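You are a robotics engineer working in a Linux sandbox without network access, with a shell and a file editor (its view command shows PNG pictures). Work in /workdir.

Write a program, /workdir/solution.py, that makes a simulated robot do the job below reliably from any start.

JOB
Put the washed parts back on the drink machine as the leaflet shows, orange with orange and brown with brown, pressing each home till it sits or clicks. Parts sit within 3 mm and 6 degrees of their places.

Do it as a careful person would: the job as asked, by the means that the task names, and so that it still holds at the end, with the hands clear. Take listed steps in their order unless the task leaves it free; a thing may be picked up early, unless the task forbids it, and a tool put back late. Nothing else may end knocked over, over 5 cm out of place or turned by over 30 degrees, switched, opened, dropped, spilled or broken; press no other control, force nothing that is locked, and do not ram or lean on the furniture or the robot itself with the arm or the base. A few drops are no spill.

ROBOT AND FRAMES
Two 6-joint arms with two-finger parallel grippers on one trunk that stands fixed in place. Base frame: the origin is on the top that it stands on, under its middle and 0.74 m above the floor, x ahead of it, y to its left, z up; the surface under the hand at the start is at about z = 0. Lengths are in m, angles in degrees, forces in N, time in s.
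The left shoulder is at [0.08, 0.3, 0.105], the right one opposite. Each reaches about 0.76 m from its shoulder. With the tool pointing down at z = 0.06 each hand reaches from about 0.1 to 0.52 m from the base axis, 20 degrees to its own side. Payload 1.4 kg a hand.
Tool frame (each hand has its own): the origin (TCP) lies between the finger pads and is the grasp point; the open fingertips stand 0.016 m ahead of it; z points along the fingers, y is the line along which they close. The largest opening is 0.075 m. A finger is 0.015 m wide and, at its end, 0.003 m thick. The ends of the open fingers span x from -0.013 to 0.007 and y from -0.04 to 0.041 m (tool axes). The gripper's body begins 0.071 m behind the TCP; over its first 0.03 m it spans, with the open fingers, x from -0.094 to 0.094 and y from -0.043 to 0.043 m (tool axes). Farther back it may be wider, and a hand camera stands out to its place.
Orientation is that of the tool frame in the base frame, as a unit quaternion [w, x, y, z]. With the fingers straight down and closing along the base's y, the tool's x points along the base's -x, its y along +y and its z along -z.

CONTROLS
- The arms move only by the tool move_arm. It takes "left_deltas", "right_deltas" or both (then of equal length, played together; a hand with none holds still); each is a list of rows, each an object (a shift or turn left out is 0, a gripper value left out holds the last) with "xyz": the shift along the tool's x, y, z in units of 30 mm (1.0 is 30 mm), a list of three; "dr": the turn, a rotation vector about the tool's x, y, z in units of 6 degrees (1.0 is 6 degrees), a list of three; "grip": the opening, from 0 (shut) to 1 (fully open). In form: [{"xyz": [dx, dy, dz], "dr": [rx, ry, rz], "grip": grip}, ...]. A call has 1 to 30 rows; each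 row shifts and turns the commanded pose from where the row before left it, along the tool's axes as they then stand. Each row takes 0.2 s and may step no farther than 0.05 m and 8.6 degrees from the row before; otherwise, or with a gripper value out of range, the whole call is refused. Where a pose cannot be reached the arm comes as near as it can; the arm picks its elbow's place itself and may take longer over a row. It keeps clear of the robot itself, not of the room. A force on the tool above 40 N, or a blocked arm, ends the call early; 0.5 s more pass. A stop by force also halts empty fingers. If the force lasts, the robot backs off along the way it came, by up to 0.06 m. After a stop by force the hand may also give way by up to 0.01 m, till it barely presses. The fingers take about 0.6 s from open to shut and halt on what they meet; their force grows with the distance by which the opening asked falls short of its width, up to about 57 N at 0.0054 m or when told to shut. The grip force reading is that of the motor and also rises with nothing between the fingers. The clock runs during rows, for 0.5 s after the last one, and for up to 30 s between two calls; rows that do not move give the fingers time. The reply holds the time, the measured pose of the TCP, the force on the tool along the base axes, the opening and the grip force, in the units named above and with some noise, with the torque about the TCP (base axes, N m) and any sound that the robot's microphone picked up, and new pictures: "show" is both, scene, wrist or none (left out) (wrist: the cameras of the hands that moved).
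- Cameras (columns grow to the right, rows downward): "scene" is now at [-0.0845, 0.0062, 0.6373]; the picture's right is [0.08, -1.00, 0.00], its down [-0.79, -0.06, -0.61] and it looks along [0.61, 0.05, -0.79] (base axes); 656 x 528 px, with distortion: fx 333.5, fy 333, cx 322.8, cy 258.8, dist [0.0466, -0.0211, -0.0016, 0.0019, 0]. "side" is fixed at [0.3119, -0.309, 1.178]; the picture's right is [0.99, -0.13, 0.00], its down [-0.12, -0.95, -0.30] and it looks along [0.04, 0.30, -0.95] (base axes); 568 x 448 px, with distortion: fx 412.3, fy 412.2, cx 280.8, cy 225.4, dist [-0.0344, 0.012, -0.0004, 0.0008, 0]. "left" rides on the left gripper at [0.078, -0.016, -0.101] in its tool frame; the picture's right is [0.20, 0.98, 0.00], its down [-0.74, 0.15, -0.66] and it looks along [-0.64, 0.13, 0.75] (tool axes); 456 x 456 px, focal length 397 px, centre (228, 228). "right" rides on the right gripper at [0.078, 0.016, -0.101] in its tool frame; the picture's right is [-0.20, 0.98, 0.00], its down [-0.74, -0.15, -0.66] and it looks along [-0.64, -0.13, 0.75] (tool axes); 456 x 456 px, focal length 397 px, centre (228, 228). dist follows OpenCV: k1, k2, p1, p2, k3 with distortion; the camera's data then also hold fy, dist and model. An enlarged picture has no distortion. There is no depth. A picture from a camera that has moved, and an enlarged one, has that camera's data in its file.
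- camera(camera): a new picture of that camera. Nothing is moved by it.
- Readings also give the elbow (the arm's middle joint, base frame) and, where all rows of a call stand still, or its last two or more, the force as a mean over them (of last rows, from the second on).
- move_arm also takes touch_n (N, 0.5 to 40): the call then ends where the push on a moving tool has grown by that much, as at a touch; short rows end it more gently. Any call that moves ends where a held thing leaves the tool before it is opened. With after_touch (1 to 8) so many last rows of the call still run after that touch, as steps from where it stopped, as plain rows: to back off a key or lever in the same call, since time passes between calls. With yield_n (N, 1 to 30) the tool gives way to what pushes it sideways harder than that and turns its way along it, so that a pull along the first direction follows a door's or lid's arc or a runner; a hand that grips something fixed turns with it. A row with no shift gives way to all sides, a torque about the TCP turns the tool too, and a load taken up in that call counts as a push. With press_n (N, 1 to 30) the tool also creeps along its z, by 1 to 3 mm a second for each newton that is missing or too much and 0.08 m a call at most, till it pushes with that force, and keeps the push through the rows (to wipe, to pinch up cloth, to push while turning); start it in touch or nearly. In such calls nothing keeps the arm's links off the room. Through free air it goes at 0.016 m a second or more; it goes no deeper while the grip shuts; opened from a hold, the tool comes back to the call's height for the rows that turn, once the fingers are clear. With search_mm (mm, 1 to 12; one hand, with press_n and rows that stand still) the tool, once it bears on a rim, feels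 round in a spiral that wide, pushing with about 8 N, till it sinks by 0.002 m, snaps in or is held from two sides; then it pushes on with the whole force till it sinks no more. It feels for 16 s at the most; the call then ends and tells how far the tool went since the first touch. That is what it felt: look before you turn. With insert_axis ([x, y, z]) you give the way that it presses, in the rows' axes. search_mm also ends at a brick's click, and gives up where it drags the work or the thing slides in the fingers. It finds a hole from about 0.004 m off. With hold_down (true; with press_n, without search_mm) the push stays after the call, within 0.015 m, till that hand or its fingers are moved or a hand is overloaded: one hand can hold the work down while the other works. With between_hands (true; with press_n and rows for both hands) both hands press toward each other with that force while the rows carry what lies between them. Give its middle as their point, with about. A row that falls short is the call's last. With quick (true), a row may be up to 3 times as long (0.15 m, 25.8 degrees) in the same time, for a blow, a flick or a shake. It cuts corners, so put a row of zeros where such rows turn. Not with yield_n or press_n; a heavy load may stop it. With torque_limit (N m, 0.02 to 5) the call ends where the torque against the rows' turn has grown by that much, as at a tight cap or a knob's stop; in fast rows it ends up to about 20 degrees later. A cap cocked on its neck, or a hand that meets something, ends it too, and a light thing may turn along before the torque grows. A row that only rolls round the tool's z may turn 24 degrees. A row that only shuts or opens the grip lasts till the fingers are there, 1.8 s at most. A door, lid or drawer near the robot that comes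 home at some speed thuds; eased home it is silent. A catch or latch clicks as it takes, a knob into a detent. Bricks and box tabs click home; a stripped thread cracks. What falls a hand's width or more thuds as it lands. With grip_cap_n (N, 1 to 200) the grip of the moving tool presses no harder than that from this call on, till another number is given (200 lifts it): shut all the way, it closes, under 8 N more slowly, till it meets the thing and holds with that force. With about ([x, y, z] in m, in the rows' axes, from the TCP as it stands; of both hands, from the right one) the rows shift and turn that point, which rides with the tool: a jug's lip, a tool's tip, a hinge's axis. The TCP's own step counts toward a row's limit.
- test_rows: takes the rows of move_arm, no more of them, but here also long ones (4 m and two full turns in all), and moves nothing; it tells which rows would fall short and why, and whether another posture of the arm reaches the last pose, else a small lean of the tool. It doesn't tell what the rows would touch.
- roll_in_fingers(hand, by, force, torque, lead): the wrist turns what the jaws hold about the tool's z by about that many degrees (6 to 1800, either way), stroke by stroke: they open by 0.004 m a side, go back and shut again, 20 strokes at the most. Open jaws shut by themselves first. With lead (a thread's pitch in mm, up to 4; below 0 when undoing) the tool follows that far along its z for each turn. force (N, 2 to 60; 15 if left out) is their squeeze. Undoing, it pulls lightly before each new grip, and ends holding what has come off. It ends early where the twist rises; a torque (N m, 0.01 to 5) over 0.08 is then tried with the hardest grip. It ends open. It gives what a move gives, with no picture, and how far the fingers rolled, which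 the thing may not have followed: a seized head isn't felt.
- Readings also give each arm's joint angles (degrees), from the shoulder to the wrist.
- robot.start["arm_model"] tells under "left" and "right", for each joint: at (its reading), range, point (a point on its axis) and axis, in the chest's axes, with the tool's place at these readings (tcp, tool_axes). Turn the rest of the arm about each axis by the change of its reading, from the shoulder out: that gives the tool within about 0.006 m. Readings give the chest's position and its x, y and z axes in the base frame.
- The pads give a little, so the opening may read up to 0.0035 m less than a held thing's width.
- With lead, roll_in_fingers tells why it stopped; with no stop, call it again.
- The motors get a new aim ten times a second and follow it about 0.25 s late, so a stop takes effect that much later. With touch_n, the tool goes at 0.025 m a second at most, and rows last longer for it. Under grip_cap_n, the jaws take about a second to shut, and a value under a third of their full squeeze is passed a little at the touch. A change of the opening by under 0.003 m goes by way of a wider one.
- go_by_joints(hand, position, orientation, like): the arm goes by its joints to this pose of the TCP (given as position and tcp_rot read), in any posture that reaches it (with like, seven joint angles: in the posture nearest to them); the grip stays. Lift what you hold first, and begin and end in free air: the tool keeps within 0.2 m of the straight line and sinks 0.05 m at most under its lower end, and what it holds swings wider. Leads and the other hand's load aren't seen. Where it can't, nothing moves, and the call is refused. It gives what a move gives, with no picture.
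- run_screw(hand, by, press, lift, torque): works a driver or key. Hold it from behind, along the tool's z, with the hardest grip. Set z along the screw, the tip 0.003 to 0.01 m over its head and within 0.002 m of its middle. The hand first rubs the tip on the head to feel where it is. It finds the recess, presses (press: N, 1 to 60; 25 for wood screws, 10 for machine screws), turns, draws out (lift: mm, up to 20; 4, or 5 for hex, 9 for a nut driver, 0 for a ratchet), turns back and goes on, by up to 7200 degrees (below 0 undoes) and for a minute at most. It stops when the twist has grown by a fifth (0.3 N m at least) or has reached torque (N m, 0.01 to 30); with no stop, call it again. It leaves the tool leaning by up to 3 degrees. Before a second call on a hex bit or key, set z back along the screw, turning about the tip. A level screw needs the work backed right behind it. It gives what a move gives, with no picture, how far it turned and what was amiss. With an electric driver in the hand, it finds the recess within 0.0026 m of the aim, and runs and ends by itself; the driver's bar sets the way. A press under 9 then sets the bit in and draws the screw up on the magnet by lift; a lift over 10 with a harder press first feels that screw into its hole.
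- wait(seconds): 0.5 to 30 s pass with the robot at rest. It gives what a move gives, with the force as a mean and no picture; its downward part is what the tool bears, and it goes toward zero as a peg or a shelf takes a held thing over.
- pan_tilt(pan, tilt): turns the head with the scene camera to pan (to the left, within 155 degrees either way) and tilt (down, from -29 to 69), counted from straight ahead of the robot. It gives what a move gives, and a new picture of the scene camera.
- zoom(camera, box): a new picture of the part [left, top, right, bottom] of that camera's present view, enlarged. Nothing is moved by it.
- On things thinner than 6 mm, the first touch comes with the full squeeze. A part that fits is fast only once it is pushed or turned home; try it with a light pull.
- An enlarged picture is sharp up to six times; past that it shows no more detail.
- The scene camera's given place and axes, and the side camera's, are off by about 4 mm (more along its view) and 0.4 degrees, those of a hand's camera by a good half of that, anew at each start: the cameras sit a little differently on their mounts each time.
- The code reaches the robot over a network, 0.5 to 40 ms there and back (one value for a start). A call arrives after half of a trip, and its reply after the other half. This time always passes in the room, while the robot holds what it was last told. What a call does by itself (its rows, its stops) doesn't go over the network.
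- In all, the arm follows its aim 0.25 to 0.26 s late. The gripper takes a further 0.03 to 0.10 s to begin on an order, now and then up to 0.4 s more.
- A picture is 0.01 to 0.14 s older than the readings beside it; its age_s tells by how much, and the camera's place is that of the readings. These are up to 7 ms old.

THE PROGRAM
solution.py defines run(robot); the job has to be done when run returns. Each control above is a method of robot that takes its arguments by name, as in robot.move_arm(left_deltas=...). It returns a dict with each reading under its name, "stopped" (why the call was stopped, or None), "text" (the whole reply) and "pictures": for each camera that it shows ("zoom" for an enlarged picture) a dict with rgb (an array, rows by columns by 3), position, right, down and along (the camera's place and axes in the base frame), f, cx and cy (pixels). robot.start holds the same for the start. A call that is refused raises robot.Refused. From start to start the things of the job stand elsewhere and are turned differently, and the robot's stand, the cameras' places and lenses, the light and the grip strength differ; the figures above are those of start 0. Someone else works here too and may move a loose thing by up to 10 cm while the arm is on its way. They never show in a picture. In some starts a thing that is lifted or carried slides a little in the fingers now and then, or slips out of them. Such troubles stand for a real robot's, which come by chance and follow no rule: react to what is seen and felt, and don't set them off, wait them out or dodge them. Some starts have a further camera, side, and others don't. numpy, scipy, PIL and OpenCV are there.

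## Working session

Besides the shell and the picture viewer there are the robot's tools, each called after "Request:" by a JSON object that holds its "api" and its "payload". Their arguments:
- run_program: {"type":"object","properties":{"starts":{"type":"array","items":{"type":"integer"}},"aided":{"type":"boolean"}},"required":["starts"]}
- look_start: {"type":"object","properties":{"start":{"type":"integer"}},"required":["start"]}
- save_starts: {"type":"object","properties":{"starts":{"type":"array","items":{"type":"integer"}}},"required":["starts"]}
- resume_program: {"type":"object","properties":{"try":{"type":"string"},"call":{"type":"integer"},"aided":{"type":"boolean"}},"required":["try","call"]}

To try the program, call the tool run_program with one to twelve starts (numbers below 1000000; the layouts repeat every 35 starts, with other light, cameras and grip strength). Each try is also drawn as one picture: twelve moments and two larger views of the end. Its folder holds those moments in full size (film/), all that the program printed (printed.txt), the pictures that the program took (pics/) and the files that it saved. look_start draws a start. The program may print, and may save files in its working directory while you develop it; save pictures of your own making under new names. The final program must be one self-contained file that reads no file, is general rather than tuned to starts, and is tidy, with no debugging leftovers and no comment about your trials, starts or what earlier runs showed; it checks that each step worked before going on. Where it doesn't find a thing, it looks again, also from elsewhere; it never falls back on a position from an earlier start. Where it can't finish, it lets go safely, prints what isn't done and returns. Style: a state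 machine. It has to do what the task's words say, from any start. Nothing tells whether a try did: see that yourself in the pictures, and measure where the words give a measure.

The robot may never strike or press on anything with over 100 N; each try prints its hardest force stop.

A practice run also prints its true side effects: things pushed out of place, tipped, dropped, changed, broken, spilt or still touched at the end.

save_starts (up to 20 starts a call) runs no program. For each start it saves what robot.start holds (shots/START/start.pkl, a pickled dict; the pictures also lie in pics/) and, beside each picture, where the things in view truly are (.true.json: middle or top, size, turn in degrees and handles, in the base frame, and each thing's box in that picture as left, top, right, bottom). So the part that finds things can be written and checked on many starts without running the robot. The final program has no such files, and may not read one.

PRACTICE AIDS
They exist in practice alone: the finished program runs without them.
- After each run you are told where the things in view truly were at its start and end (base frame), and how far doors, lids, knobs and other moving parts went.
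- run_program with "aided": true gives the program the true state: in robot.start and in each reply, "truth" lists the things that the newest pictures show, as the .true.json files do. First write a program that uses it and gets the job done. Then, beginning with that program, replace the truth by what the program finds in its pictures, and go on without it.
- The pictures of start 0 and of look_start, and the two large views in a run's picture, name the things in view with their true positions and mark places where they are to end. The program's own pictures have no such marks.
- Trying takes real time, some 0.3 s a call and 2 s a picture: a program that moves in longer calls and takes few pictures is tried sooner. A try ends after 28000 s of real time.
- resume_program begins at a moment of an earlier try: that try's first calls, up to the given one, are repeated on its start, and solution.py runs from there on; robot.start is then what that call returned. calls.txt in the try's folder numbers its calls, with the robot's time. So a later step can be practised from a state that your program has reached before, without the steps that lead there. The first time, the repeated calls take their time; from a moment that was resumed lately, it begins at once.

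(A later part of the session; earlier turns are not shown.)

```bash
cd /workdir && cat src/10_geometry.py src/20_solids.py
```

```text
from dataclasses import dataclass, replace
from itertools import product

import cv2
import numpy as np
from scipy.linalg import block_diag
from scipy.ndimage import maximum_filter
from scipy.sparse.csgraph import dijkstra
from scipy.spatial import ConvexHull
from scipy.spatial.transform import Rotation

MM = 0.001
DEG = np.pi / 180


# --------------------------------------------------------------------------
# Rigid motions
# --------------------------------------------------------------------------

def turn(vector):
    """Rotation matrix of a rotation vector."""
    return cv2.Rodrigues(np.asarray(vector, float).reshape(3, 1))[0]


def turn_vector(matrix):
    return Rotation.from_matrix(matrix).as_rotvec()


def pose(matrix=None, position=(0, 0, 0)):
    result = np.eye(4)
    if matrix is not None:
        result[:3, :3] = matrix
    result[:3, 3] = position
    return result


def shift(x=0.0, y=0.0, z=0.0):
    """A translation, given in mm."""
    return pose(None, np.array([x, y, z]) * MM)


def spin(x=0.0, y=0.0, z=0.0):
    """A rotation, given as a vector in degrees."""
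    return pose(turn(np.array([x, y, z]) * DEG))


def tilt(point, x=0.0, y=0.0):
    """A rotation about a point, given in mm."""
    return shift(*point) @ spin(x, y) @ inverse(shift(*point))


def hand_at(x, y, z, yaw=0.0, pitch=0.0):
    """A pose of the hand, with the fingers pointing down and by the pitch forward."""
    return shift(x, y, z) @ spin(z=yaw) @ spin(y=180 - pitch)


def inverse(frame):
    return pose(frame[:3, :3].T, -frame[:3, :3].T @ frame[:3, 3])


def carry(frame, points):
    return np.asarray(points) @ frame[:3, :3].T + frame[:3, 3]


def carry_each(frames, points):
    return points @ np.swapaxes(frames[..., :3, :3], -1, -2) + frames[..., None, :3, 3]


def motion(twist):
    return pose(turn(twist[3:]), twist[:3])


def difference(a, b):
    """The shift and turn that take pose a to pose b, in a's axes."""
    between = inverse(a) @ b
    return np.r_[between[:3, 3], turn_vector(between[:3, :3])]


def blend(a, b, share):
    return a @ motion(difference(a, b) * share)


def heading(frame):
    return np.arctan2(frame[1, 0], frame[0, 0]) / DEG


def lean(frame):
    return np.arccos(np.clip(frame[2, 2], -1, 1)) / DEG


def unit(vectors):
    return vectors / np.maximum(np.linalg.norm(vectors, axis=-1, keepdims=True), 1e-12)


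def spread(x, y, z, roll, pitch, yaw):
    """The covariance of a pose, from its standard deviations in mm and degrees."""
    return np.diag(np.array([x * MM, y * MM, z * MM, roll * DEG, pitch * DEG, yaw * DEG]) ** 2)


def seen_from(frame, covariance):
    """The covariance of a pose, for another pose that is fixed to it."""
    back = inverse(frame)
    adjoint = block_diag(back[:3, :3], back[:3, :3])
    adjoint[:3, 3:] = np.cross(back[:3, 3], back[:3, :3].T).T
    return adjoint @ covariance @ adjoint.T


class Frame:
    """A pose relative to a parent frame."""

    def __init__(self, local=None, parent=None):
        self.local = np.eye(4) if local is None else local
        self.parent = parent

    @property
    def world(self):
        return self.local if self.parent is None else self.parent.world @ self.local

    def put(self, world):
        self.local = world if self.parent is None else inverse(self.parent.world) @ world

    def attach(self, parent):
        world = self.world
        self.parent = parent
        self.put(world)

    def rides_on(self, other):
        return self is other or (self.parent is not None and self.parent.rides_on(other))


# --------------------------------------------------------------------------
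# Solids: what a ray meets, and where the edges run (measures in mm)
# --------------------------------------------------------------------------

EDGE_STEP = 1.237 * MM
FAR = 9.0
UNKNOWN = (-1, -1, -1)
AXES = {"z": np.eye(3), "x": turn([0, 90 * DEG, 0]), "y": turn([-90 * DEG, 0, 0])}


def along_line(a, b):
    count = int(np.linalg.norm(b - a) / EDGE_STEP) + 1
    share = (np.arange(count)[:, None] + 0.5) / count
    return a + (b - a) * share, np.tile(unit(b - a), (count, 1))


class Block:
    """A convex piece; a plain one hides what is behind it but shows no edges."""

    def __init__(self, corners, colour, plain=False):
        self.corners = np.asarray(corners, float) * MM
        self.colour = colour
        hull = ConvexHull(self.corners)
        planes = hull.equations
        self.planes = planes[np.unique(planes.round(6), axis=0, return_index=True)[1]]
        creases = {tuple(sorted(set(hull.simplices[i]) & set(hull.simplices[j])))
                   for i, beside in enumerate(hull.neighbors) for j in beside
                   if planes[i, :3] @ planes[j, :3] < 0.97}
        self.lines = [] if plain else [along_line(*self.corners[list(ends)])
                                       for ends in sorted(creases)]


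def box(xs, ys, zs, colour, plain=False):
    return Block([(x, y, z) for x in xs for y in ys for z in zs], colour, plain)


class Turned:
    """A piece turned about an axis from a profile of (radius, height) points."""

    def __init__(self, profile, colour, at=(0, 0, 0), axis="z", plain=False):
        self.profile = np.asarray(profile, float) * MM
        self.colour = colour
        self.plain = plain
        self.place = pose(AXES[axis], np.asarray(at) * MM)
        radius, heights = self.profile[:, 0].max(), self.profile[:, 1]
        self.corners = carry(self.place, [(x, y, z) for x in (-radius, radius) for y in (-radius, radius)
                                          for z in (heights.min(), heights.max())])
        self.lines = [] if plain else [self.circle(r, h) for r, h in self.profile if r > 0]
        section = np.vstack([self.profile, self.profile * [-1, 1]])
        self.sides = ConvexHull([*section, *section - [0, 1e-5]]).equations

    def circle(self, radius, height):
        angle = np.linspace(0, 2 * np.pi, int(2 * np.pi * radius / EDGE_STEP) + 1, endpoint=False)
        cos, sin, zero = np.cos(angle), np.sin(angle), np.zeros_like(angle)
        return (carry(self.place, np.c_[radius * cos, radius * sin, zero + height]),
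                np.c_[-sin, cos, zero] @ self.place[:3, :3].T)

    def core(self):
        heights = self.profile[:, 1]
        return carry(self.place, np.linspace(heights.min(), heights.max(), 20)[:, None] * [0, 0, 1])

    def outline(self, eye):
        """The lines along which the sides turn away from the eye."""
        x, y, z = carry(inverse(self.place), eye)
        lines = []
        for (r0, h0), (r1, h1) in zip(self.profile, self.profile[1:]):
            if self.plain or h0 == h1:
                continue
            ratio = (r0 + (r1 - r0) * (z - h0) / (h1 - h0)) / np.hypot(x, y)
            for side in (-1, 1) if abs(ratio) < 1 else ():
                angle = np.arctan2(y, x) + side * np.arccos(ratio)
                ends = [(r * np.cos(angle), r * np.sin(angle), h) for r, h in ((r0, h0), (r1, h1))]
                lines.append(along_line(*carry(self.place, ends)))
        return lines

    def distance(self, points):
        """How far points lie outside, were the piece filled."""
        local = carry(inverse(self.place), points)
        return (np.c_[np.hypot(local[:, 0], local[:, 1]), local[:, 2], np.ones(len(local))] @ self.sides.T).max(1)

    def cast(self, eye, rays):
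        origin, ways = carry(inverse(self.place), eye), rays @ self.place[:3, :3]
        best, normal = np.full(len(rays), FAR), np.zeros((len(rays), 3))
        for (r0, h0), (r1, h1) in zip(self.profile, self.profile[1:]):
            if h0 == h1:
                roots = [(h0 - origin[2]) / ways[:, 2]]
            else:
                slope = (r1 - r0) / (h1 - h0)
                radius = r0 + slope * (origin[2] - h0)
                a = ways[:, 0] ** 2 + ways[:, 1] ** 2 - (slope * ways[:, 2]) ** 2
                b = ways[:, :2] @ origin[:2] - radius * slope * ways[:, 2]
                root = np.sqrt(b * b - a * (origin[:2] @ origin[:2] - radius ** 2))
                roots = [(-b - root) / a, (-b + root) / a]
            for depth in roots:
                point = origin + ways * depth[:, None]
                reach = np.hypot(point[:, 0], point[:, 1])
                within = (reach - r0) * (reach - r1) if h0 == h1 else (point[:, 2] - h0) * (point[:, 2] - h1)
                hit = (within <= 0) & (depth > 0) & (depth < best)
                best[hit] = depth[hit]
                normal[hit] = np.c_[point[hit, :2] / reach[hit, None] * (h1 - h0), np.full(hit.sum(), r0 - r1)]
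        return best, unit(normal) @ self.place[:3, :3].T


class Shape:
    def __init__(self, *pieces):
        self.blocks = [p for p in pieces if isinstance(p, Block)]
        self.turned = [p for p in pieces if isinstance(p, Turned)]
        self.lines = [line for p in pieces for line in p.lines]
        corners = np.vstack([p.corners for p in pieces])
        self.low, self.high = corners.min(0), corners.max(0)
        self.middle = (self.low + self.high) / 2
        if self.blocks:
            most = max(len(b.planes) for b in self.blocks)
            self.planes = np.array([np.resize(b.planes, (most, 4)) for b in self.blocks])
            self.colours = np.array([b.colour for b in self.blocks], float)

    def edges(self, eye):
        lines = self.lines + [line for p in self.turned for line in p.outline(eye)]
        if not lines:
            return np.zeros((0, 3)), np.zeros((0, 3))
        return np.vstack([line[0] for line in lines]), np.vstack([line[1] for line in lines])

    def distance(self, points):
        """How far points lie outside, or a little less."""
        gaps = [piece.distance(points) for piece in self.turned]
        if self.blocks:
            heights = np.c_[points, np.ones(len(points))] @ self.planes.reshape(-1, 4).T
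            gaps.append(heights.reshape(len(points), *self.planes.shape[:2]).max(2).min(1))
        return np.min(gaps, 0)

    def cast(self, eye, rays):
        """Which rays come near, and the depth, normal and colour of what each meets first."""
        ends = (np.array([self.low - MM, self.high + MM]) - eye)[:, None] / rays
        near = np.flatnonzero(ends.max(0).min(1) > np.maximum(ends.min(0).max(1), 0))
        rays = rays[near]
        depth, normal, colour = np.full(len(near), FAR), np.zeros((len(near), 3)), np.zeros((len(near), 3))
        if self.blocks and len(near):
            slope = (rays @ self.planes[..., :3].reshape(-1, 3).T).reshape(len(near), *self.planes.shape[:2])
            cross = -(self.planes[..., :3] @ eye + self.planes[..., 3]) / slope
            entry = np.where(slope < 0, cross, -FAR)
            enter = entry.max(2)
            enter[(enter > np.where(slope >= 0, cross, FAR).min(2)) | (enter <= 0)] = FAR
            rows, first = np.arange(len(near)), enter.argmin(1)
            depth, colour = enter[rows, first], self.colours[first]
            normal = self.planes[first, entry[rows, first].argmax(1), :3]
        for piece in self.turned if len(near) else ():
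            other, facing = piece.cast(eye, rays)
            hit = other < depth
            depth[hit], normal[hit], colour[hit] = other[hit], facing[hit], piece.colour
        return near, depth, normal, colour


class Body(Frame):
    def __init__(self, name, shape, local=None, parent=None):
        super().__init__(local, parent)
        self.name = name
        self.shape = shape

    @property
    def middle(self):
        return carry(self.world, self.shape.middle)


def trace(bodies, eye, rays):
    """Depth, normal and colour of the first surface along each ray."""
    depth = np.full(len(rays), FAR)
    normal = np.tile([0.0, 0.0, 1.0], (len(rays), 1))
    colour = np.full((len(rays), 3), -1.0)
    with np.errstate(divide="ignore", invalid="ignore"):
        for body in bodies:
            place = body.world
            near, other, facing, tint = body.shape.cast(carry(inverse(place), eye), rays @ place[:3, :3])
            hit = other < depth[near]
            index = near[hit]
            depth[index], normal[index], colour[index] = other[hit], facing[hit] @ place[:3, :3].T, tint[hit]
    return depth, normal * -np.sign((normal * rays).sum(1))[:, None], colour
```

```bash
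cd /workdir && cat src/30_shapes.py src/35_parts.py
```

```text
# --------------------------------------------------------------------------
# The machine, its parts and the hand (mm; x away from the robot, z up)
# --------------------------------------------------------------------------

DARK, BLACK, GREY = (66, 66, 72), (25, 25, 25), (48, 48, 46)
WHITE, STEEL, WOOD = (215, 218, 215), (125, 127, 138), (125, 100, 65)
GREEN, BLUE, SLATE, BEECH = (65, 155, 95), (60, 115, 185), (118, 135, 140), (200, 182, 130)
LEFT, RIGHT = 1, -1
SIDES = (LEFT, RIGHT)
NAMES = {LEFT: "left", RIGHT: "right"}
TINT = {LEFT: (235, 130, 35), RIGHT: (105, 58, 48)}


def both(half, middle=0.0):
    return middle - half, middle + half


def tray(xs, half, zs, wall, colour, y=0.0):
    """Four walls round a rectangle."""
    return [box((xs[0], xs[0] + wall), both(half, y), zs, colour),
            box((xs[1] - wall, xs[1]), both(half, y), zs, colour),
            *(box(xs, (y + s * half, y + s * (half - wall)), zs, colour) for s in SIDES)]


def machine_shape():
    pieces = [box((36.3, 169.5), both(109.9), (0, 171.9), DARK),
              box((-46, 36.3), both(109.9), (115, 124.6), DARK),
              box((-69, 36.3), both(109.9), (0, 7.8), DARK)]
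    for s in SIDES:
        rail = [(-69, 109.9), (-69, 101.2), (-55.8, 96.1), (36.3, 96.1), (36.3, 109.9)]
        pieces += [Turned([(0, 124.65), (7.5, 124.65)], BLACK, (0, 50 * s, 0)),
                   box((56.1, 146.4), both(22.1, 50 * s), (171, 172), TINT[s]),
                   *tray((42.2, 160.5), 32.3, (171.9, 178.3), 3.2, DARK, 50 * s),
                   box((-46, -30.5), (100.8 * s, 109.9 * s), (124.6, 160), DARK),
                   box((-46, -41.2), (94.3 * s, 100.8 * s), (124.6, 160), DARK),
                   box((-35.1, -30.5), (94.3 * s, 100.8 * s), (124.6, 160), DARK),
                   Block([(x, y * s, z) for x, y in rail for z in (7.8, 17.6)], DARK)]
    return Shape(*pieces)


def mat_shape(side):
    pieces = [box((-180, 190), (-133 * side, 156.4 * side), (0, 8), SLATE),
              box(both(13.3, -140), both(13.3, 57 * side), (8, 28.3), WOOD),
              box(both(15.3, -140), both(15.3, -10 * side), (8, 20), WOOD)]
    for x in (-40, 40):
        pieces.append(box(both(3.9, x), both(12.2, -73 * side), (8, 15), WOOD))
        pieces += [box(both(3.9, x), both(1.9, 10.3 * s - 73 * side), (15, 22.6), WOOD) for s in SIDES]
    if side == RIGHT:
        pieces += tray(both(106.7, 25), 8.9, (8, 23.5), 5.7, WOOD, 113)
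    return Shape(*pieces)


def pan_shape(side):
    return Shape(box(both(47.5), both(95), (0, 3), STEEL), *tray(both(47.5), 95, (0, 17.4), 2.4, STEEL),
                 *(box(both(45.1), (84.5 * s, 92.6 * s), (3, 10.2), STEEL) for s in SIDES))


def grille_shape(side):
    slots = [box(both(33.5), both(1.5, s * (15.1 + 11.3 * i)), (2, 3.05), UNKNOWN) for s in SIDES for i in range(7)]
    return Shape(box(both(43.6), both(91), (0, 3), STEEL), box(both(36), both(1.4), (3, 20.6), STEEL), *slots)


def nozzle_shape(side):
    return Shape(Turned([(0, 0), (5, 0), (7, 3), (7, 20.6), (13.3, 20.6), (13.3, 31.7), (9.2, 31.7), (9.2, 22.9),
                         (3.9, 22.9), (3.9, 1)], BLUE))


def funnel_shape(side):
    return Shape(Turned([(0, 0), (6.6, 0), (8.6, 3), (8.6, 9), (26.9, 22.7), (26.9, 36.8), (23.6, 36.8), (23.6, 22.6),
                         (5, 11), (5, 1)], WHITE))


def trap_shape(side):
    return Shape(Turned([(14.3, 0), (23, 0), (23, 5), (26.9, 5), (26.9, 14.6), (14.3, 14.6), (14.3, 0.01)], GREEN))


def canister_shape(side):
    spout, wide = (-70, -40.2), both(17.4)
    pieces = [*tray((-40.2, 69.6), 28, (0, 80), 2.9, WHITE), box((-39, 68.5), both(27), (1, 30), WHITE, plain=True),
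              box(spout, wide, (9, 15), WHITE), box((-70, -60.9), wide, (31.8, 45), WHITE),
              box((-49.4, -40.2), wide, (31.8, 45), WHITE), box((-40.3, -39), both(22), (55.3, 74.1), TINT[side])]
    for s in SIDES:
        pieces += [box(spout, (8.5 * s, 17.4 * s), (15, 31.8), WHITE),
                   box((-60.9, -49.4), (6.7 * s, 17.4 * s), (31.8, 45), WHITE),
                   box((-25.4, 55), (27 * s, 28.1 * s), (40, 68.2), TINT[side])]
    return Shape(*pieces)


def auger_shape(side):
    return Shape(Turned([(0, -75.3), (7.4, -75.3), (7.4, -54), (0, -54)], BLACK, axis="x"),
                 Turned([(7, -54), (7, 65)], UNKNOWN, axis="x", plain=True),
                 Turned([(6.9, 65), (2.5, 75.7), (0, 75.7)], DARK, axis="x"))


def chute_shape(side):
    tint = TINT[side]
    return Shape(box((-24.9, 24.8), both(20.4), (38.5, 42.7), tint), box((-24.9, -22.4), both(20.4), (0, 38.5), tint),
                 *(box((-24.9, 10.7), (17.9 * s, 20.4 * s), (0, 38.5), tint) for s in SIDES))


def lid_shape(side):
    tint = TINT[side]
    return Shape(box(both(55.9), both(28.7), (5, 8.2), tint), box(both(23.8), both(6.9), (8.2, 19.5), tint),
                 box(both(51.5), both(24.5), (0, 5), tint))


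def panel_shape(side):
    discs = [Turned([(0, -2.7), (11, -2.7)], TINT[s], (-50 * s, 0, 35), "y") for s in SIDES]
    return Shape(box(both(100), both(2.5), (0, 54.8), WHITE), *discs)


def finger_shape(s):
    def section(z, xs, ys):
        return [(x, s * y, z) for x in xs for y in ys]

    tip, knee = section(16, (-7.2, 5.2), (0, 2.2)), section(-13.1, (-30, 6.1), (0.3, 6.8))
    root = section(-56.6, (-67.3, 6.8), (2.7, 24.6))
    foot = section(-56, (-72, 9), (1, 25)) + section(-72, (-88, 9), (1, 25))
    return Shape(Block(tip + knee, GREY), Block(knee + root, GREY), Block(foot, UNKNOWN, plain=True))


def palm_shape():
    return Shape(box((-94, 8), both(44), (-97, -71), UNKNOWN, plain=True), post(32, (-200, -97), (-44, 0, 0)))


def post(radius, heights, at=(0, 0, 0)):
    low, high = heights
    return Turned([(0, low), (radius, low), (radius, high), (0, high)], UNKNOWN, at, plain=True)


def trunk_shape():
    """The robot's mast and the feet of its arms."""
    return Shape(post(52, (0, 50)), post(30, (50, 500), (-15, 0, 0)),
                 *(post(45, (0, 140), (60, 300 * s, 0)) for s in SIDES),
                 *(box((22, 98), both(105, 300 * s), (0, 5), UNKNOWN, plain=True) for s in SIDES))


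def table_shape():
    return Shape(box((-360, 570), (-1200, 455), (-20, 0), BEECH, plain=True))


def keep_out_shape():
    """The room behind and beside the mats, where other things stand."""
    return Shape(box((362, 600), both(280), (0, 140), UNKNOWN, plain=True),
                 box((390, 600), both(280), (0, 600), UNKNOWN, plain=True),
                 box((10, 200), (-800, -480), (0, 70), UNKNOWN, plain=True))




# --------------------------------------------------------------------------
# The parts: where each lies, where it belongs, and how it is held
# --------------------------------------------------------------------------

PAD = shift(-3, 0, 7)
TIPS = np.array([(6, 0, 16), (-8, 0, 16), (-31, 0, -13)]) * MM
WIDEST = 75.0
DOWN, AHEAD = np.array([0.0, 0.0, -1.0]), np.array([1.0, 0.0, 0.0])


def holds(xs, lows, pitches, ys=(0,), yaws=(0,), rolls=(0,)):
    """Poses of the hand on a part: the pads at x and y, the fingertips as low as given, the hand leaning."""
    result = []
    for x, y, low, yaw, pitch, roll in product(xs, ys, lows, yaws, pitches, rolls):
        hand = hand_at(0, 0, 0, yaw, pitch)
        hand[:3, 3] = np.array([x, y, low]) * MM - [*carry(hand, PAD[:3, 3])[:2], carry(hand, TIPS)[:, 2].min()]
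        result.append(spin(x=roll) @ hand)
    return np.array(result)


class Kind:
    """What is known of a sort of part (mm, degrees, N)."""

    def __init__(self, name, shape, sides, stand, home, width, grips, entry, leads, rest=shift(), way=DOWN,
                 turns=1, spare=16, weight=0.3, force=15, shoves=None, play=(0,), stands=True):
        self.name, self.shape = name, shape
        self.sides = sides              # the mats that have one
        self.stand = stand              # its usual place on the left mat; the right one is a mirror image
        self.home = home                # its place on the machine, likewise, and its turn there
        self.width = width              # between the fingers
        self.opening = min(width + spare, WIDEST)
        self.grips = grips              # poses of the hand that hold it
        self.entry = entry              # its pose, from its home, where it first meets the machine
        self.leads = np.array(leads) * MM   # the points of it that have to find the opening
        self.rest = rest                # its pose, from its home, where it is let go
        self.way = way                  # the direction in which it goes in
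        self.shoves = shoves            # poses of the shut hand that push it on from there
        self.alike = np.array([spin(z=360 * i / turns) for i in range(turns)])
        self.play = np.array([spin(x=angle) for angle in play])     # how it can lean where it stands
        self.weight, self.force = weight, force
        self.stands = stands            # whether it stands safely on the table by itself

    def before(self, distance):
        """Its pose so far before the entry."""
        return shift(*-distance * self.way) @ self.entry


ROUND = 24
NOSE_UP = tilt((-43.6, 0, 0), y=-10)
KINDS = [
    Kind("pan", pan_shape, (LEFT,), (140, -8, 8), (-11.2, 0, 8, 0), 2.4,
         holds([-46.3], [4.5], range(0, 41, 10), range(-60, 61, 20), (90, -90)),
         shift(-107, 0, 3), [(47.5, -95, 0), (47.5, 95, 0)], shift(-45), AHEAD, turns=2, spare=14, force=6,
         shoves=holds([-57], [3], (40, 45, 50), (-20, 0, 20), range(-45, 46, 15), (-15, 0, 15))),
    Kind("grille", grille_shape, (RIGHT,), (140, 22, 8), (-11.2, 0, 18.2, 0), 2.8,
         holds((-33, -20, 0, 20), [7], range(0, 51, 5)),
         shift(3, 0, 7.2) @ NOSE_UP, [(-43.6, -91, 0), (-43.6, 91, 0)], NOSE_UP, turns=2, spare=12, force=4),
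    Kind("nozzle", nozzle_shape, SIDES, (-140, 57, 9), (0, 50, 104.2, 0), 26.6,
         holds([0], [22.5], range(0, 46, 5)), shift(z=20.6), [(0, 0, 0)], turns=ROUND, force=20),
    Kind("funnel", funnel_shape, SIDES, (-140, -10, 9), (0, 50, 129, 0), 53.8,
         holds([0], [22], range(0, 46, 5)), shift(z=7), [(0, 0, 0)], turns=ROUND),
    Kind("trap", trap_shape, SIDES, (-135, -93, 8), (0, 50, 160.5, 0), 53.8,
         holds([0], [6], range(0, 46, 5)), shift(z=5), [(0, 0, 0)], turns=ROUND),
    Kind("canister", canister_shape, SIDES, (0, 0, 8), (86.3, 50, 172, 0), 56,
         holds([10], (45, 58), range(10, 61, 5)), shift(z=6.3), [(-40, 0, 0), (70, 0, 0)], spare=19, weight=2),
    Kind("auger", auger_shape, SIDES, (0, -73, 23), (78, 50, 195.3, 0), 14,
         holds((-20, -5, 10), [-5], range(10, 51, 10), rolls=(-15, 0, 15)),
         shift(-137), [(75, 0, 0)], shift(-70), AHEAD, spare=14, force=6,
         shoves=holds([-84], [-5], (50, 60, 70), yaws=(-30, -15, 0, 15, 30))),
    Kind("chute", chute_shape, SIDES, (-138, 130, 8), (21.5, 50, 178.4, 0), 40.8,
         holds((-15, -7), (14, 26), range(-25, 61, 5)), shift(z=38.5), [(-25, 0, 0), (10, 0, 0)]),
    Kind("lid", lid_shape, SIDES, (5, 97, 8), (101.7, 50, 247, 0), 13.8,
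         holds((-14, 0), (10, 13), range(0, 56, 5)), shift(z=5), [(-50, 0, 0), (50, 0, 0)], turns=2),
    Kind("panel", panel_shape, (RIGHT,), (25, -113, 8), (-38.2, 0, 124.6, -90), 5,
         holds((-85, -75, 30, 60, 85), [40], range(0, 61, 10)),
         shift(z=35.4), [(-100, 0, 0), (100, 0, 0)], spare=10, weight=0.6, force=6, play=(0, -6, 6), stands=False),
]


class Part(Body):
    def __init__(self, kind, side, mat):
        mirror = np.array([1, side, 1])
        super().__init__(kind.name, kind.shape(side), shift(*kind.stand * mirror), mat)
        self.kind, self.side = kind, side
        self.doubt, self.taken = spread(2, 2, 0.05, 0.02, 0.02, 3), None
        self.home = shift(*kind.home[:3] * mirror) @ spin(z=kind.home[3])
        self.title = f"{NAMES[side]} {kind.name}" if len(kind.sides) > 1 else kind.name
```

```bash
cd /workdir && cat src/40_vision.py src/80_bench.py
```

```text
# --------------------------------------------------------------------------
# Vision: fitting the edges of the shapes to those in the pictures
# --------------------------------------------------------------------------

def camera_pose(picture):
    axes = np.array([picture["right"], picture["down"], picture["along"]], float).T
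    return pose(Rotation.from_matrix(axes).as_matrix(), picture["position"])


class View(Frame):
    """A picture freed of distortion, taken by a camera that rides on a frame."""

    def __init__(self, picture, parent):
        super().__init__(None, parent)
        self.focal = np.array([picture["f"], picture.get("fy", picture["f"])], float)
        self.centre = np.array([picture["cx"], picture["cy"]], float)
        self.rgb = np.asarray(picture["rgb"], np.float32)
        self.size = np.array(self.rgb.shape[1::-1])
        if "dist" in picture:
            lens = np.diag([*self.focal, 1.0])
            lens[:2, 2] = self.centre
            maps = cv2.initUndistortRectifyMap(lens, np.asarray(picture["dist"], float), None, lens,
                                               tuple(map(int, self.size)), cv2.CV_32FC1)
            self.rgb = cv2.remap(self.rgb, *maps, cv2.INTER_LINEAR, borderMode=cv2.BORDER_REPLICATE)
        self.slopes = {}

    def pixels(self, local):
        return local[..., :2] / np.maximum(local[..., 2:], 1e-3) * self.focal + self.centre - 0.5

    def project(self, points):
        return self.pixels(carry(inverse(self.world), points))

    def rays(self, pixels):
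        flat = (pixels + 0.5 - self.centre) / self.focal
        return unit(np.c_[flat, np.ones(len(flat))]) @ self.world[:3, :3].T

    def shows(self, pixels, border=3):
        return ((pixels >= border) & (pixels <= self.size - 1 - border)).all(-1)

    def slope(self, blur):
        """Colour gradients across and down the picture, relative to the brightness there."""
        if blur not in self.slopes:
            smooth = cv2.GaussianBlur(self.rgb, (0, 0), blur)
            level = cv2.GaussianBlur(self.rgb.mean(2), (0, 0), 2 * blur + 3)[..., None] + 25
            parts = [cv2.Sobel(smooth, cv2.CV_32F, dx, 1 - dx) for dx in (1, 0)]
            self.slopes[blur] = np.dstack(parts) * np.float32(np.hypot(blur, 1.0) * 2.5 / 8) / level
        return self.slopes[blur]


def enlarged(robot, camera, whole, point, factor):
    """A sharper picture of the surroundings of a point, out of a camera's whole view."""
    half = whole.size / np.clip(factor, 1.01, 6) / 2
    middle = np.clip(whole.project(point), half, whole.size - half)
    reply = robot.zoom(camera=camera, box=[float(v) for v in (*middle - half, *middle + half)])
    return View(reply["pictures"]["zoom"], whole.parent)


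class Edges:
    """Points on the edges of a body that a view should show, and the colour step at each."""

    def __init__(self, view, body, scene, gap=5.0):
        self.view, self.body = view, body
        to_view = inverse(view.world) @ body.world
        points, ways = body.shape.edges(inverse(to_view)[:3, 3])
        local = carry(to_view, points)
        pixels = view.pixels(local)
        step = view.pixels(carry(to_view, points + ways * EDGE_STEP)) - pixels
        length = np.minimum(np.linalg.norm(step, axis=1), gap)
        due = np.diff(np.floor(np.cumsum(length) / gap), prepend=0) > 0
        index = np.flatnonzero(due & view.shows(pixels) & (local[:, 2] > 0.03))
        across = unit(step[index])[:, ::-1] * [1, -1]
        eye = view.world[:3, 3]
        sides = np.vstack([pixels[index] + across * offset for offset in (0, -0.9, 0.9)])
        depth, normal, colour = (a.reshape(3, len(index), *a.shape[1:])
                                 for a in trace(scene, eye, view.rays(sides)))
        distance = np.linalg.norm(local[index], axis=1)
        clear = (depth[0] > distance - 0.7 * MM) & (depth[1:].min(0) > distance - 6 * MM)
        real = ((abs(depth[1] - depth[2]) > 3 * MM) | ((normal[1] * normal[2]).sum(1) < 0.85)
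                | (colour[1] != colour[2]).any(1))
        tone = colour * (0.62 + 0.38 * np.clip(normal[..., 2:], -0.3, 1))
        rise = (tone[2] - tone[1]) / ((tone[2] + tone[1]).mean(1, keepdims=True) / 2 + 25)
        known = (colour[1:, :, 0] >= 0).all(0)
        signed = known & (np.linalg.norm(rise, axis=1) > 0.3)
        keep = clear & real
        self.index = index[keep]
        self.points, self.across, self.signed = points[self.index], across[keep], signed[keep]
        tint = unit(np.where(signed[:, None], rise, 1.0))[keep]
        along = self.across[:, ::-1] * [-1, 1]
        self.probes = np.stack([(way[:, :, None] * tint[:, None]).reshape(-1, 6)
                                for way in (self.across, along)], -1).astype(np.float32)
        self.metres = distance[keep] / view.focal[0]

    def __len__(self):
        return len(self.points)

    def local(self):
        return carry(inverse(self.view.world) @ self.body.world, self.points)

    def contrast(self, slopes):
        """How well gradients (points by trials by 6) agree with the expected edges."""
        both = slopes @ self.probes
        rise = both[..., 0]
        rise = np.maximum(rise, -rise * np.where(self.signed, 0.2, 1.0).astype(np.float32)[:, None])
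        return np.maximum(rise - 0.7 * abs(both[..., 1]), 0)

    def match(self, reach):
        """The likeliest edge within reach of each point: its pixel and its strength."""
        blur = 1.0 if reach < 6 else 1.6
        offsets = np.arange(-np.ceil(reach) - 1, np.ceil(reach) + 1.1, 0.5 if reach < 6 else 1.0)
        pixels = self.view.pixels(self.local())
        grid = (pixels[:, None] + offsets[:, None] * self.across[:, None]).astype(np.float32)
        slopes = self.view.slope(blur)
        rise = self.contrast(np.dstack([cv2.remap(slopes[..., k:k + 3], grid, None, cv2.INTER_LINEAR)
                                        for k in (0, 3)]))
        before, middle, after = rise[:, :-2], rise[:, 1:-1], rise[:, 2:]
        merit = strength(middle) * ((middle >= before) & (middle > after))
        best = (merit * np.exp(-(offsets[1:-1] / reach) ** 2 * 1.5)).argmax(1)
        rows = np.arange(len(self))
        before, middle, after = before[rows, best], middle[rows, best], after[rows, best]
        fine = np.clip((before - after) / (2 * np.minimum(before + after - 2 * middle, -1e-6)), -0.5, 0.5)
        offset = offsets[1:-1][best] + fine * (offsets[1] - offsets[0])
        return pixels + offset[:, None] * self.across, merit[rows, best]

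    def misses(self, targets):
        return ((targets - self.view.pixels(self.local())) * self.across).sum(1)

    def jacobian(self, frame):
        """How each point moves across its edge as a frame moves along its own axes."""
        sign = self.body.rides_on(frame) - self.view.rides_on(frame)
        if not sign:
            return np.zeros((len(self), 6))
        local = self.local()
        scaled = self.across * self.view.focal / local[:, 2:]
        push = np.c_[scaled, -(scaled * local[:, :2]).sum(1) / local[:, 2]]
        to_frame = inverse(frame.world) @ self.view.world
        push = push @ to_frame[:3, :3].T
        return sign * np.c_[push, np.cross(carry(to_frame, local), push)]

    def agreement(self):
        """Per point, from 0 to 1: is there an edge just where it is expected?"""
        targets, merit = self.match(2.5)
        return merit * np.exp(-0.5 * (self.misses(targets) / np.hypot(0.9, 0.4 * MM / self.metres)) ** 2)


def strength(rise):
    return rise * rise / (rise * rise + 0.01)


def edge_sets(views, bodies, scene, gap=5.0):
    sets = [Edges(view, body, scene, gap) for view in views for body in bodies]
    return [edges for edges in sets if len(edges) > 2]


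def agreement(sets):
    return float(np.concatenate([edges.agreement() for edges in sets]).mean()) if sets else 0.0


def refine(sets, priors, reaches):
    """Move the frames in priors {frame: (expected pose, covariance)} till the edges lie on the pictures' own.

    Returns the covariance that remains for each frame."""
    frames = list(priors)
    stiffness = np.linalg.inv(block_diag(*(priors[frame][1] for frame in frames)))
    for reach in reaches:
        matches = [edges.match(reach) for edges in sets]
        for _ in range(2):
            normal = stiffness.copy()
            pull = stiffness @ np.concatenate([difference(frame.local, priors[frame][0]) for frame in frames])
            for edges, (targets, merit) in zip(sets, matches):
                miss = edges.misses(targets)
                noise = np.hypot(0.6, 0.25 * MM / edges.metres)
                weight = merit / (1 + (miss / np.maximum(noise, reach / 3)) ** 2) ** 2 / noise ** 2 / 3
                jacobian = np.hstack([edges.jacobian(frame) for frame in frames])
                normal += jacobian.T @ (jacobian * weight[:, None])
                pull += jacobian.T @ (weight * miss)
            for frame, step in zip(frames, np.linalg.solve(normal, pull).reshape(-1, 6)):
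                frame.local = frame.local @ motion(step)
    left = np.linalg.inv(normal)
    return {frame: left[6 * i:6 * i + 6, 6 * i:6 * i + 6] for i, frame in enumerate(frames)}


def lattice(x=None, y=None, z=None, roll=None, pitch=None, yaw=None):
    """All motions on a grid: a (limit, step) for each shift (mm) and turn (degrees) that varies."""
    axes = [np.arange(-int(r[0] / r[1]), int(r[0] / r[1]) + 1) * r[1] if r else [0.0]
            for r in (x, y, z, roll, pitch, yaw)]
    twists = np.stack(np.meshgrid(*axes, indexing="ij"), -1)
    moves = np.tile(np.eye(4), (*twists.shape[:-1], 1, 1))
    turned = Rotation.from_rotvec(twists[..., 3:].reshape(-1, 3) * DEG).as_matrix()
    moves[..., :3, :3] = turned.reshape(*twists.shape[:-1], 3, 3)
    moves[..., :3, 3] = twists[..., :3] * MM
    return moves


def sweep(sets, frame, grid, blur):
    """The motions of a frame, out of a grid, that meet more edges than their neighbours; the best first."""
    trials = grid.reshape(-1, 4, 4)
    total = np.zeros(len(trials))
    for edges in sets:
        view = edges.view
        if edges.body.rides_on(frame) == view.rides_on(frame):
            continue
        moves = trials if edges.body.rides_on(frame) else np.linalg.inv(trials)
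        moves = (inverse(view.world) @ frame.world @ moves @ inverse(frame.world) @ edges.body.world)
        points = np.c_[edges.points, np.ones(len(edges))].astype(np.float32)
        slopes = view.slope(blur).reshape(-1, 6)
        for first in range(0, len(trials), 1000):
            some = moves[first:first + 1000, :3].astype(np.float32)
            pixels = view.pixels((points @ some.reshape(-1, 4).T).reshape(len(edges), -1, 3))
            cells = np.clip(pixels + 0.5, 0, view.size - 1).astype(np.int32)
            merit = strength(edges.contrast(slopes[cells[..., 1] * view.size[0] + cells[..., 0]]) / 2)
            total[first:first + 1000] += np.where(view.shows(pixels, 0), merit, 0.15).sum(0)
    peaks = np.flatnonzero(total == maximum_filter(total.reshape(grid.shape[:-2]), 3).ravel())
    return trials[peaks[np.argsort(-total[peaks])]]


def settle_on(views, bodies, scene, priors, frame, moves, gap=7.0):
    """Refine from each of some motions of a frame, and keep the outcome that agrees best."""
    before = {each: each.local for each in priors}
    outcomes = []
    for move in moves:
        for each in priors:
            each.local = before[each] @ move if each is frame else before[each]
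        sets = edge_sets(views, bodies, scene, gap)
        refine(sets, priors, (9, 7, 5, 3))
        outcomes.append((agreement(sets), {each: each.local for each in priors}))
    score, best = max(outcomes, key=lambda outcome: outcome[0])
    for each in priors:
        each.local = best[each]
    return score


# --------------------------------------------------------------------------
# The bench: all that is known of where things are, and how it is found out
# --------------------------------------------------------------------------

def lying(xy, yaw):
    return spread(xy, xy, 0.05, 0.02, 0.02, yaw)


class Bench:
    def __init__(self, robot):
        self.robot = robot
        self.arms = {side: Arm(robot, side) for side in SIDES}
        self.machine = Body("machine", machine_shape(), shift(300))
        self.table = Body("table", table_shape(), None, self.machine)
        self.fixtures = [self.table, Body("others", keep_out_shape(), None, self.machine), Body("trunk", trunk_shape())]
        self.mats = {side: Body("mat", mat_shape(side)) for side in SIDES}
        self.parts = [Part(kind, side, self.mats[side]) for kind in KINDS for side in kind.sides]
        self.head, self.overview = Frame(), None

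    @property
    def things(self):
        return [self.machine, *self.mats.values(), *self.parts]

    @property
    def scene(self):
        return [self.table, *self.things, *(body for arm in self.arms.values() for body in arm.bodies)]

    def standing(self, *but):
        """All but the arms and what they hold."""
        return [body for body in self.fixtures + self.things
                if body not in but and not any(body.rides_on(arm.hand) for arm in self.arms.values())]

    def obstacles(self, arm, *but):
        return self.standing(*but) + self.arms[-arm.side].bodies

    def zoom(self, point, factor):
        return enlarged(self.robot, "scene", self.overview, point, factor)

    def survey(self):
        """Find the machine and the two mats with the head's camera."""
        picture = self.robot.pan_tilt(pan=0, tilt=52)["pictures"]["scene"]
        self.head.local = camera_pose(picture)
        self.overview = View(picture, self.head)
        scene = [self.table]
        for frame in (self.machine, *self.mats.values()):
            if frame is not self.machine:
                frame.local = self.machine.local @ shift(110, 275 * (1 if frame is self.mats[LEFT] else -1))
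            bodies = [body for body in self.things if body.rides_on(frame)]
            scene += bodies
            grid = lattice((130, 5), (160 if frame is self.machine else 80, 5), yaw=(12, 3))
            moves = sweep(edge_sets([self.overview], bodies, scene, 8), frame, grid, 1.3)
            settle_on([self.overview], bodies, scene, {frame: (frame.local, lying(200, 20))}, frame, moves[:4])
        views = [self.zoom(frame.middle, 3) for frame in (self.machine, *self.mats.values())]
        priors = {frame: (frame.local, lying(10, 3)) for frame in (self.machine, *self.mats.values())}
        priors[self.head] = (self.head.local, spread(4, 4, 6, 0.4, 0.4, 0.4))
        for reaches in ((12, 8, 5), (5, 4, 3)):
            sets = edge_sets(views, self.things, self.scene, 10)
            refine(sets, priors, reaches)
        return views, sets

    def onlookers(self, watcher, subject):
        """Enlarged pictures of a part from the head and from the other hand, and the doubt about their places."""
        span = np.linalg.norm(subject.shape.high - subject.shape.low) + 80 * MM
        views = [enlarged(self.robot, camera, whole, subject.middle,
                          np.linalg.norm(subject.middle - whole.world[:3, 3]) * whole.size[1] / whole.focal[1] / span)
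                 for camera, whole in ((watcher.name, watcher.view), ("scene", self.overview))]
        priors = {watcher.hand: (watcher.hand.local, watcher.doubt() + spread(0.5, 0.5, 0.5, 0.1, 0.1, 0.1)),
                  self.head: (self.head.local, spread(0.5, 0.5, 0.5, 0.05, 0.05, 0.05))}
        marks = [body for body in self.standing(subject) if body.rides_on(self.machine)]
        sets = edge_sets(views, marks, self.scene, 8)
        refine(sets, priors, (9, 6, 4))
        return views, priors

    def look(self, arm, subject=None, watcher=None):
        """Find the hand among the things that its camera shows, and with it the part that it is busy with."""
        view, hand = arm.picture(), arm.hand
        held = subject is not None and subject.parent is hand
        doubt = 4 * arm.doubt() + spread(1, 1, 1, 0.3, 0.3, 0.3)
        views, priors = [view], {hand: (hand.local, doubt)}
        marks = [body for body in self.things if not body.rides_on(hand)]
        sigma = np.sqrt(np.diag(seen_from(arm.eye.local, doubt)))
        swing = min(1.5 * (sigma[3:5].max() + sigma[:2].max() / 0.2) / DEG, 13)
        grid = lattice(roll=(swing, 0.5), pitch=(swing, 0.5), yaw=(min(1.5 * sigma[5] / DEG, 6), 1.5))
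        moves = sweep(edge_sets([view], marks, self.scene, 10), hand, arm.eye.local @ grid @ inverse(arm.eye.local), 2.5)
        moves = list(moves[:6 if swing > 6 else 2])
        if held:
            slack = spread(2, 0.7, 2, 1, 2, 1) if watcher else spread(0.3, 0.7, 0.3, 1, 1, 1)
            priors[subject] = (subject.taken, seen_from(inverse(PAD) @ subject.local, slack))
        if watcher:
            others, cameras = self.onlookers(watcher, subject)
            views += others
            if held:
                grid = lattice((10, 1), (10, 1), (10, 1))
                moves += list(sweep(edge_sets(others, [subject], self.scene, 10), hand, grid, 2)[:2])
        settle_on(views, self.things if watcher else marks, self.scene, priors, hand, moves, 10 if watcher else 7)
        if watcher:
            priors.update(cameras)
        priors.update({mat: (mat.local, lying(0.5, 0.2)) for mat in self.mats.values()})
        if subject is not None and not held:
            priors[subject] = (subject.local, subject.doubt)
        self.seen = edge_sets(views, self.things, self.scene, 6 if watcher else 5)
        left = refine(self.seen, priors, (7, 5, 3, 3))
        self.eye_seen = [view.world for view in views]
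        if held and watcher:
            subject.taken = subject.local
        elif subject is not None and not held:
            subject.doubt = left[subject] + lying(0.2, 0.3)
        score = agreement([edges for edges in self.seen if edges.body in marks])
        if score > 0.4:
            arm.learn(left[hand])
        else:
            arm.reckon()
        return score

    def sight(self, part):
        """How well the last look agreed with where a part is thought to be."""
        return agreement([edges for edges in self.seen if edges.body is part])

    def find_fingers(self, arm):
        """Find how the hand's camera sits on its mount, from the fingers in its picture."""
        view = arm.picture()
        priors = {arm.eye: (arm.eye.local, spread(2, 2, 2, 0.3, 0.3, 0.3))}
        for reaches in ((9, 6, 4), (4, 3)):
            self.seen = edge_sets([view], arm.fingers, arm.fingers)
            refine(self.seen, priors, reaches)
        return agreement(self.seen)
```

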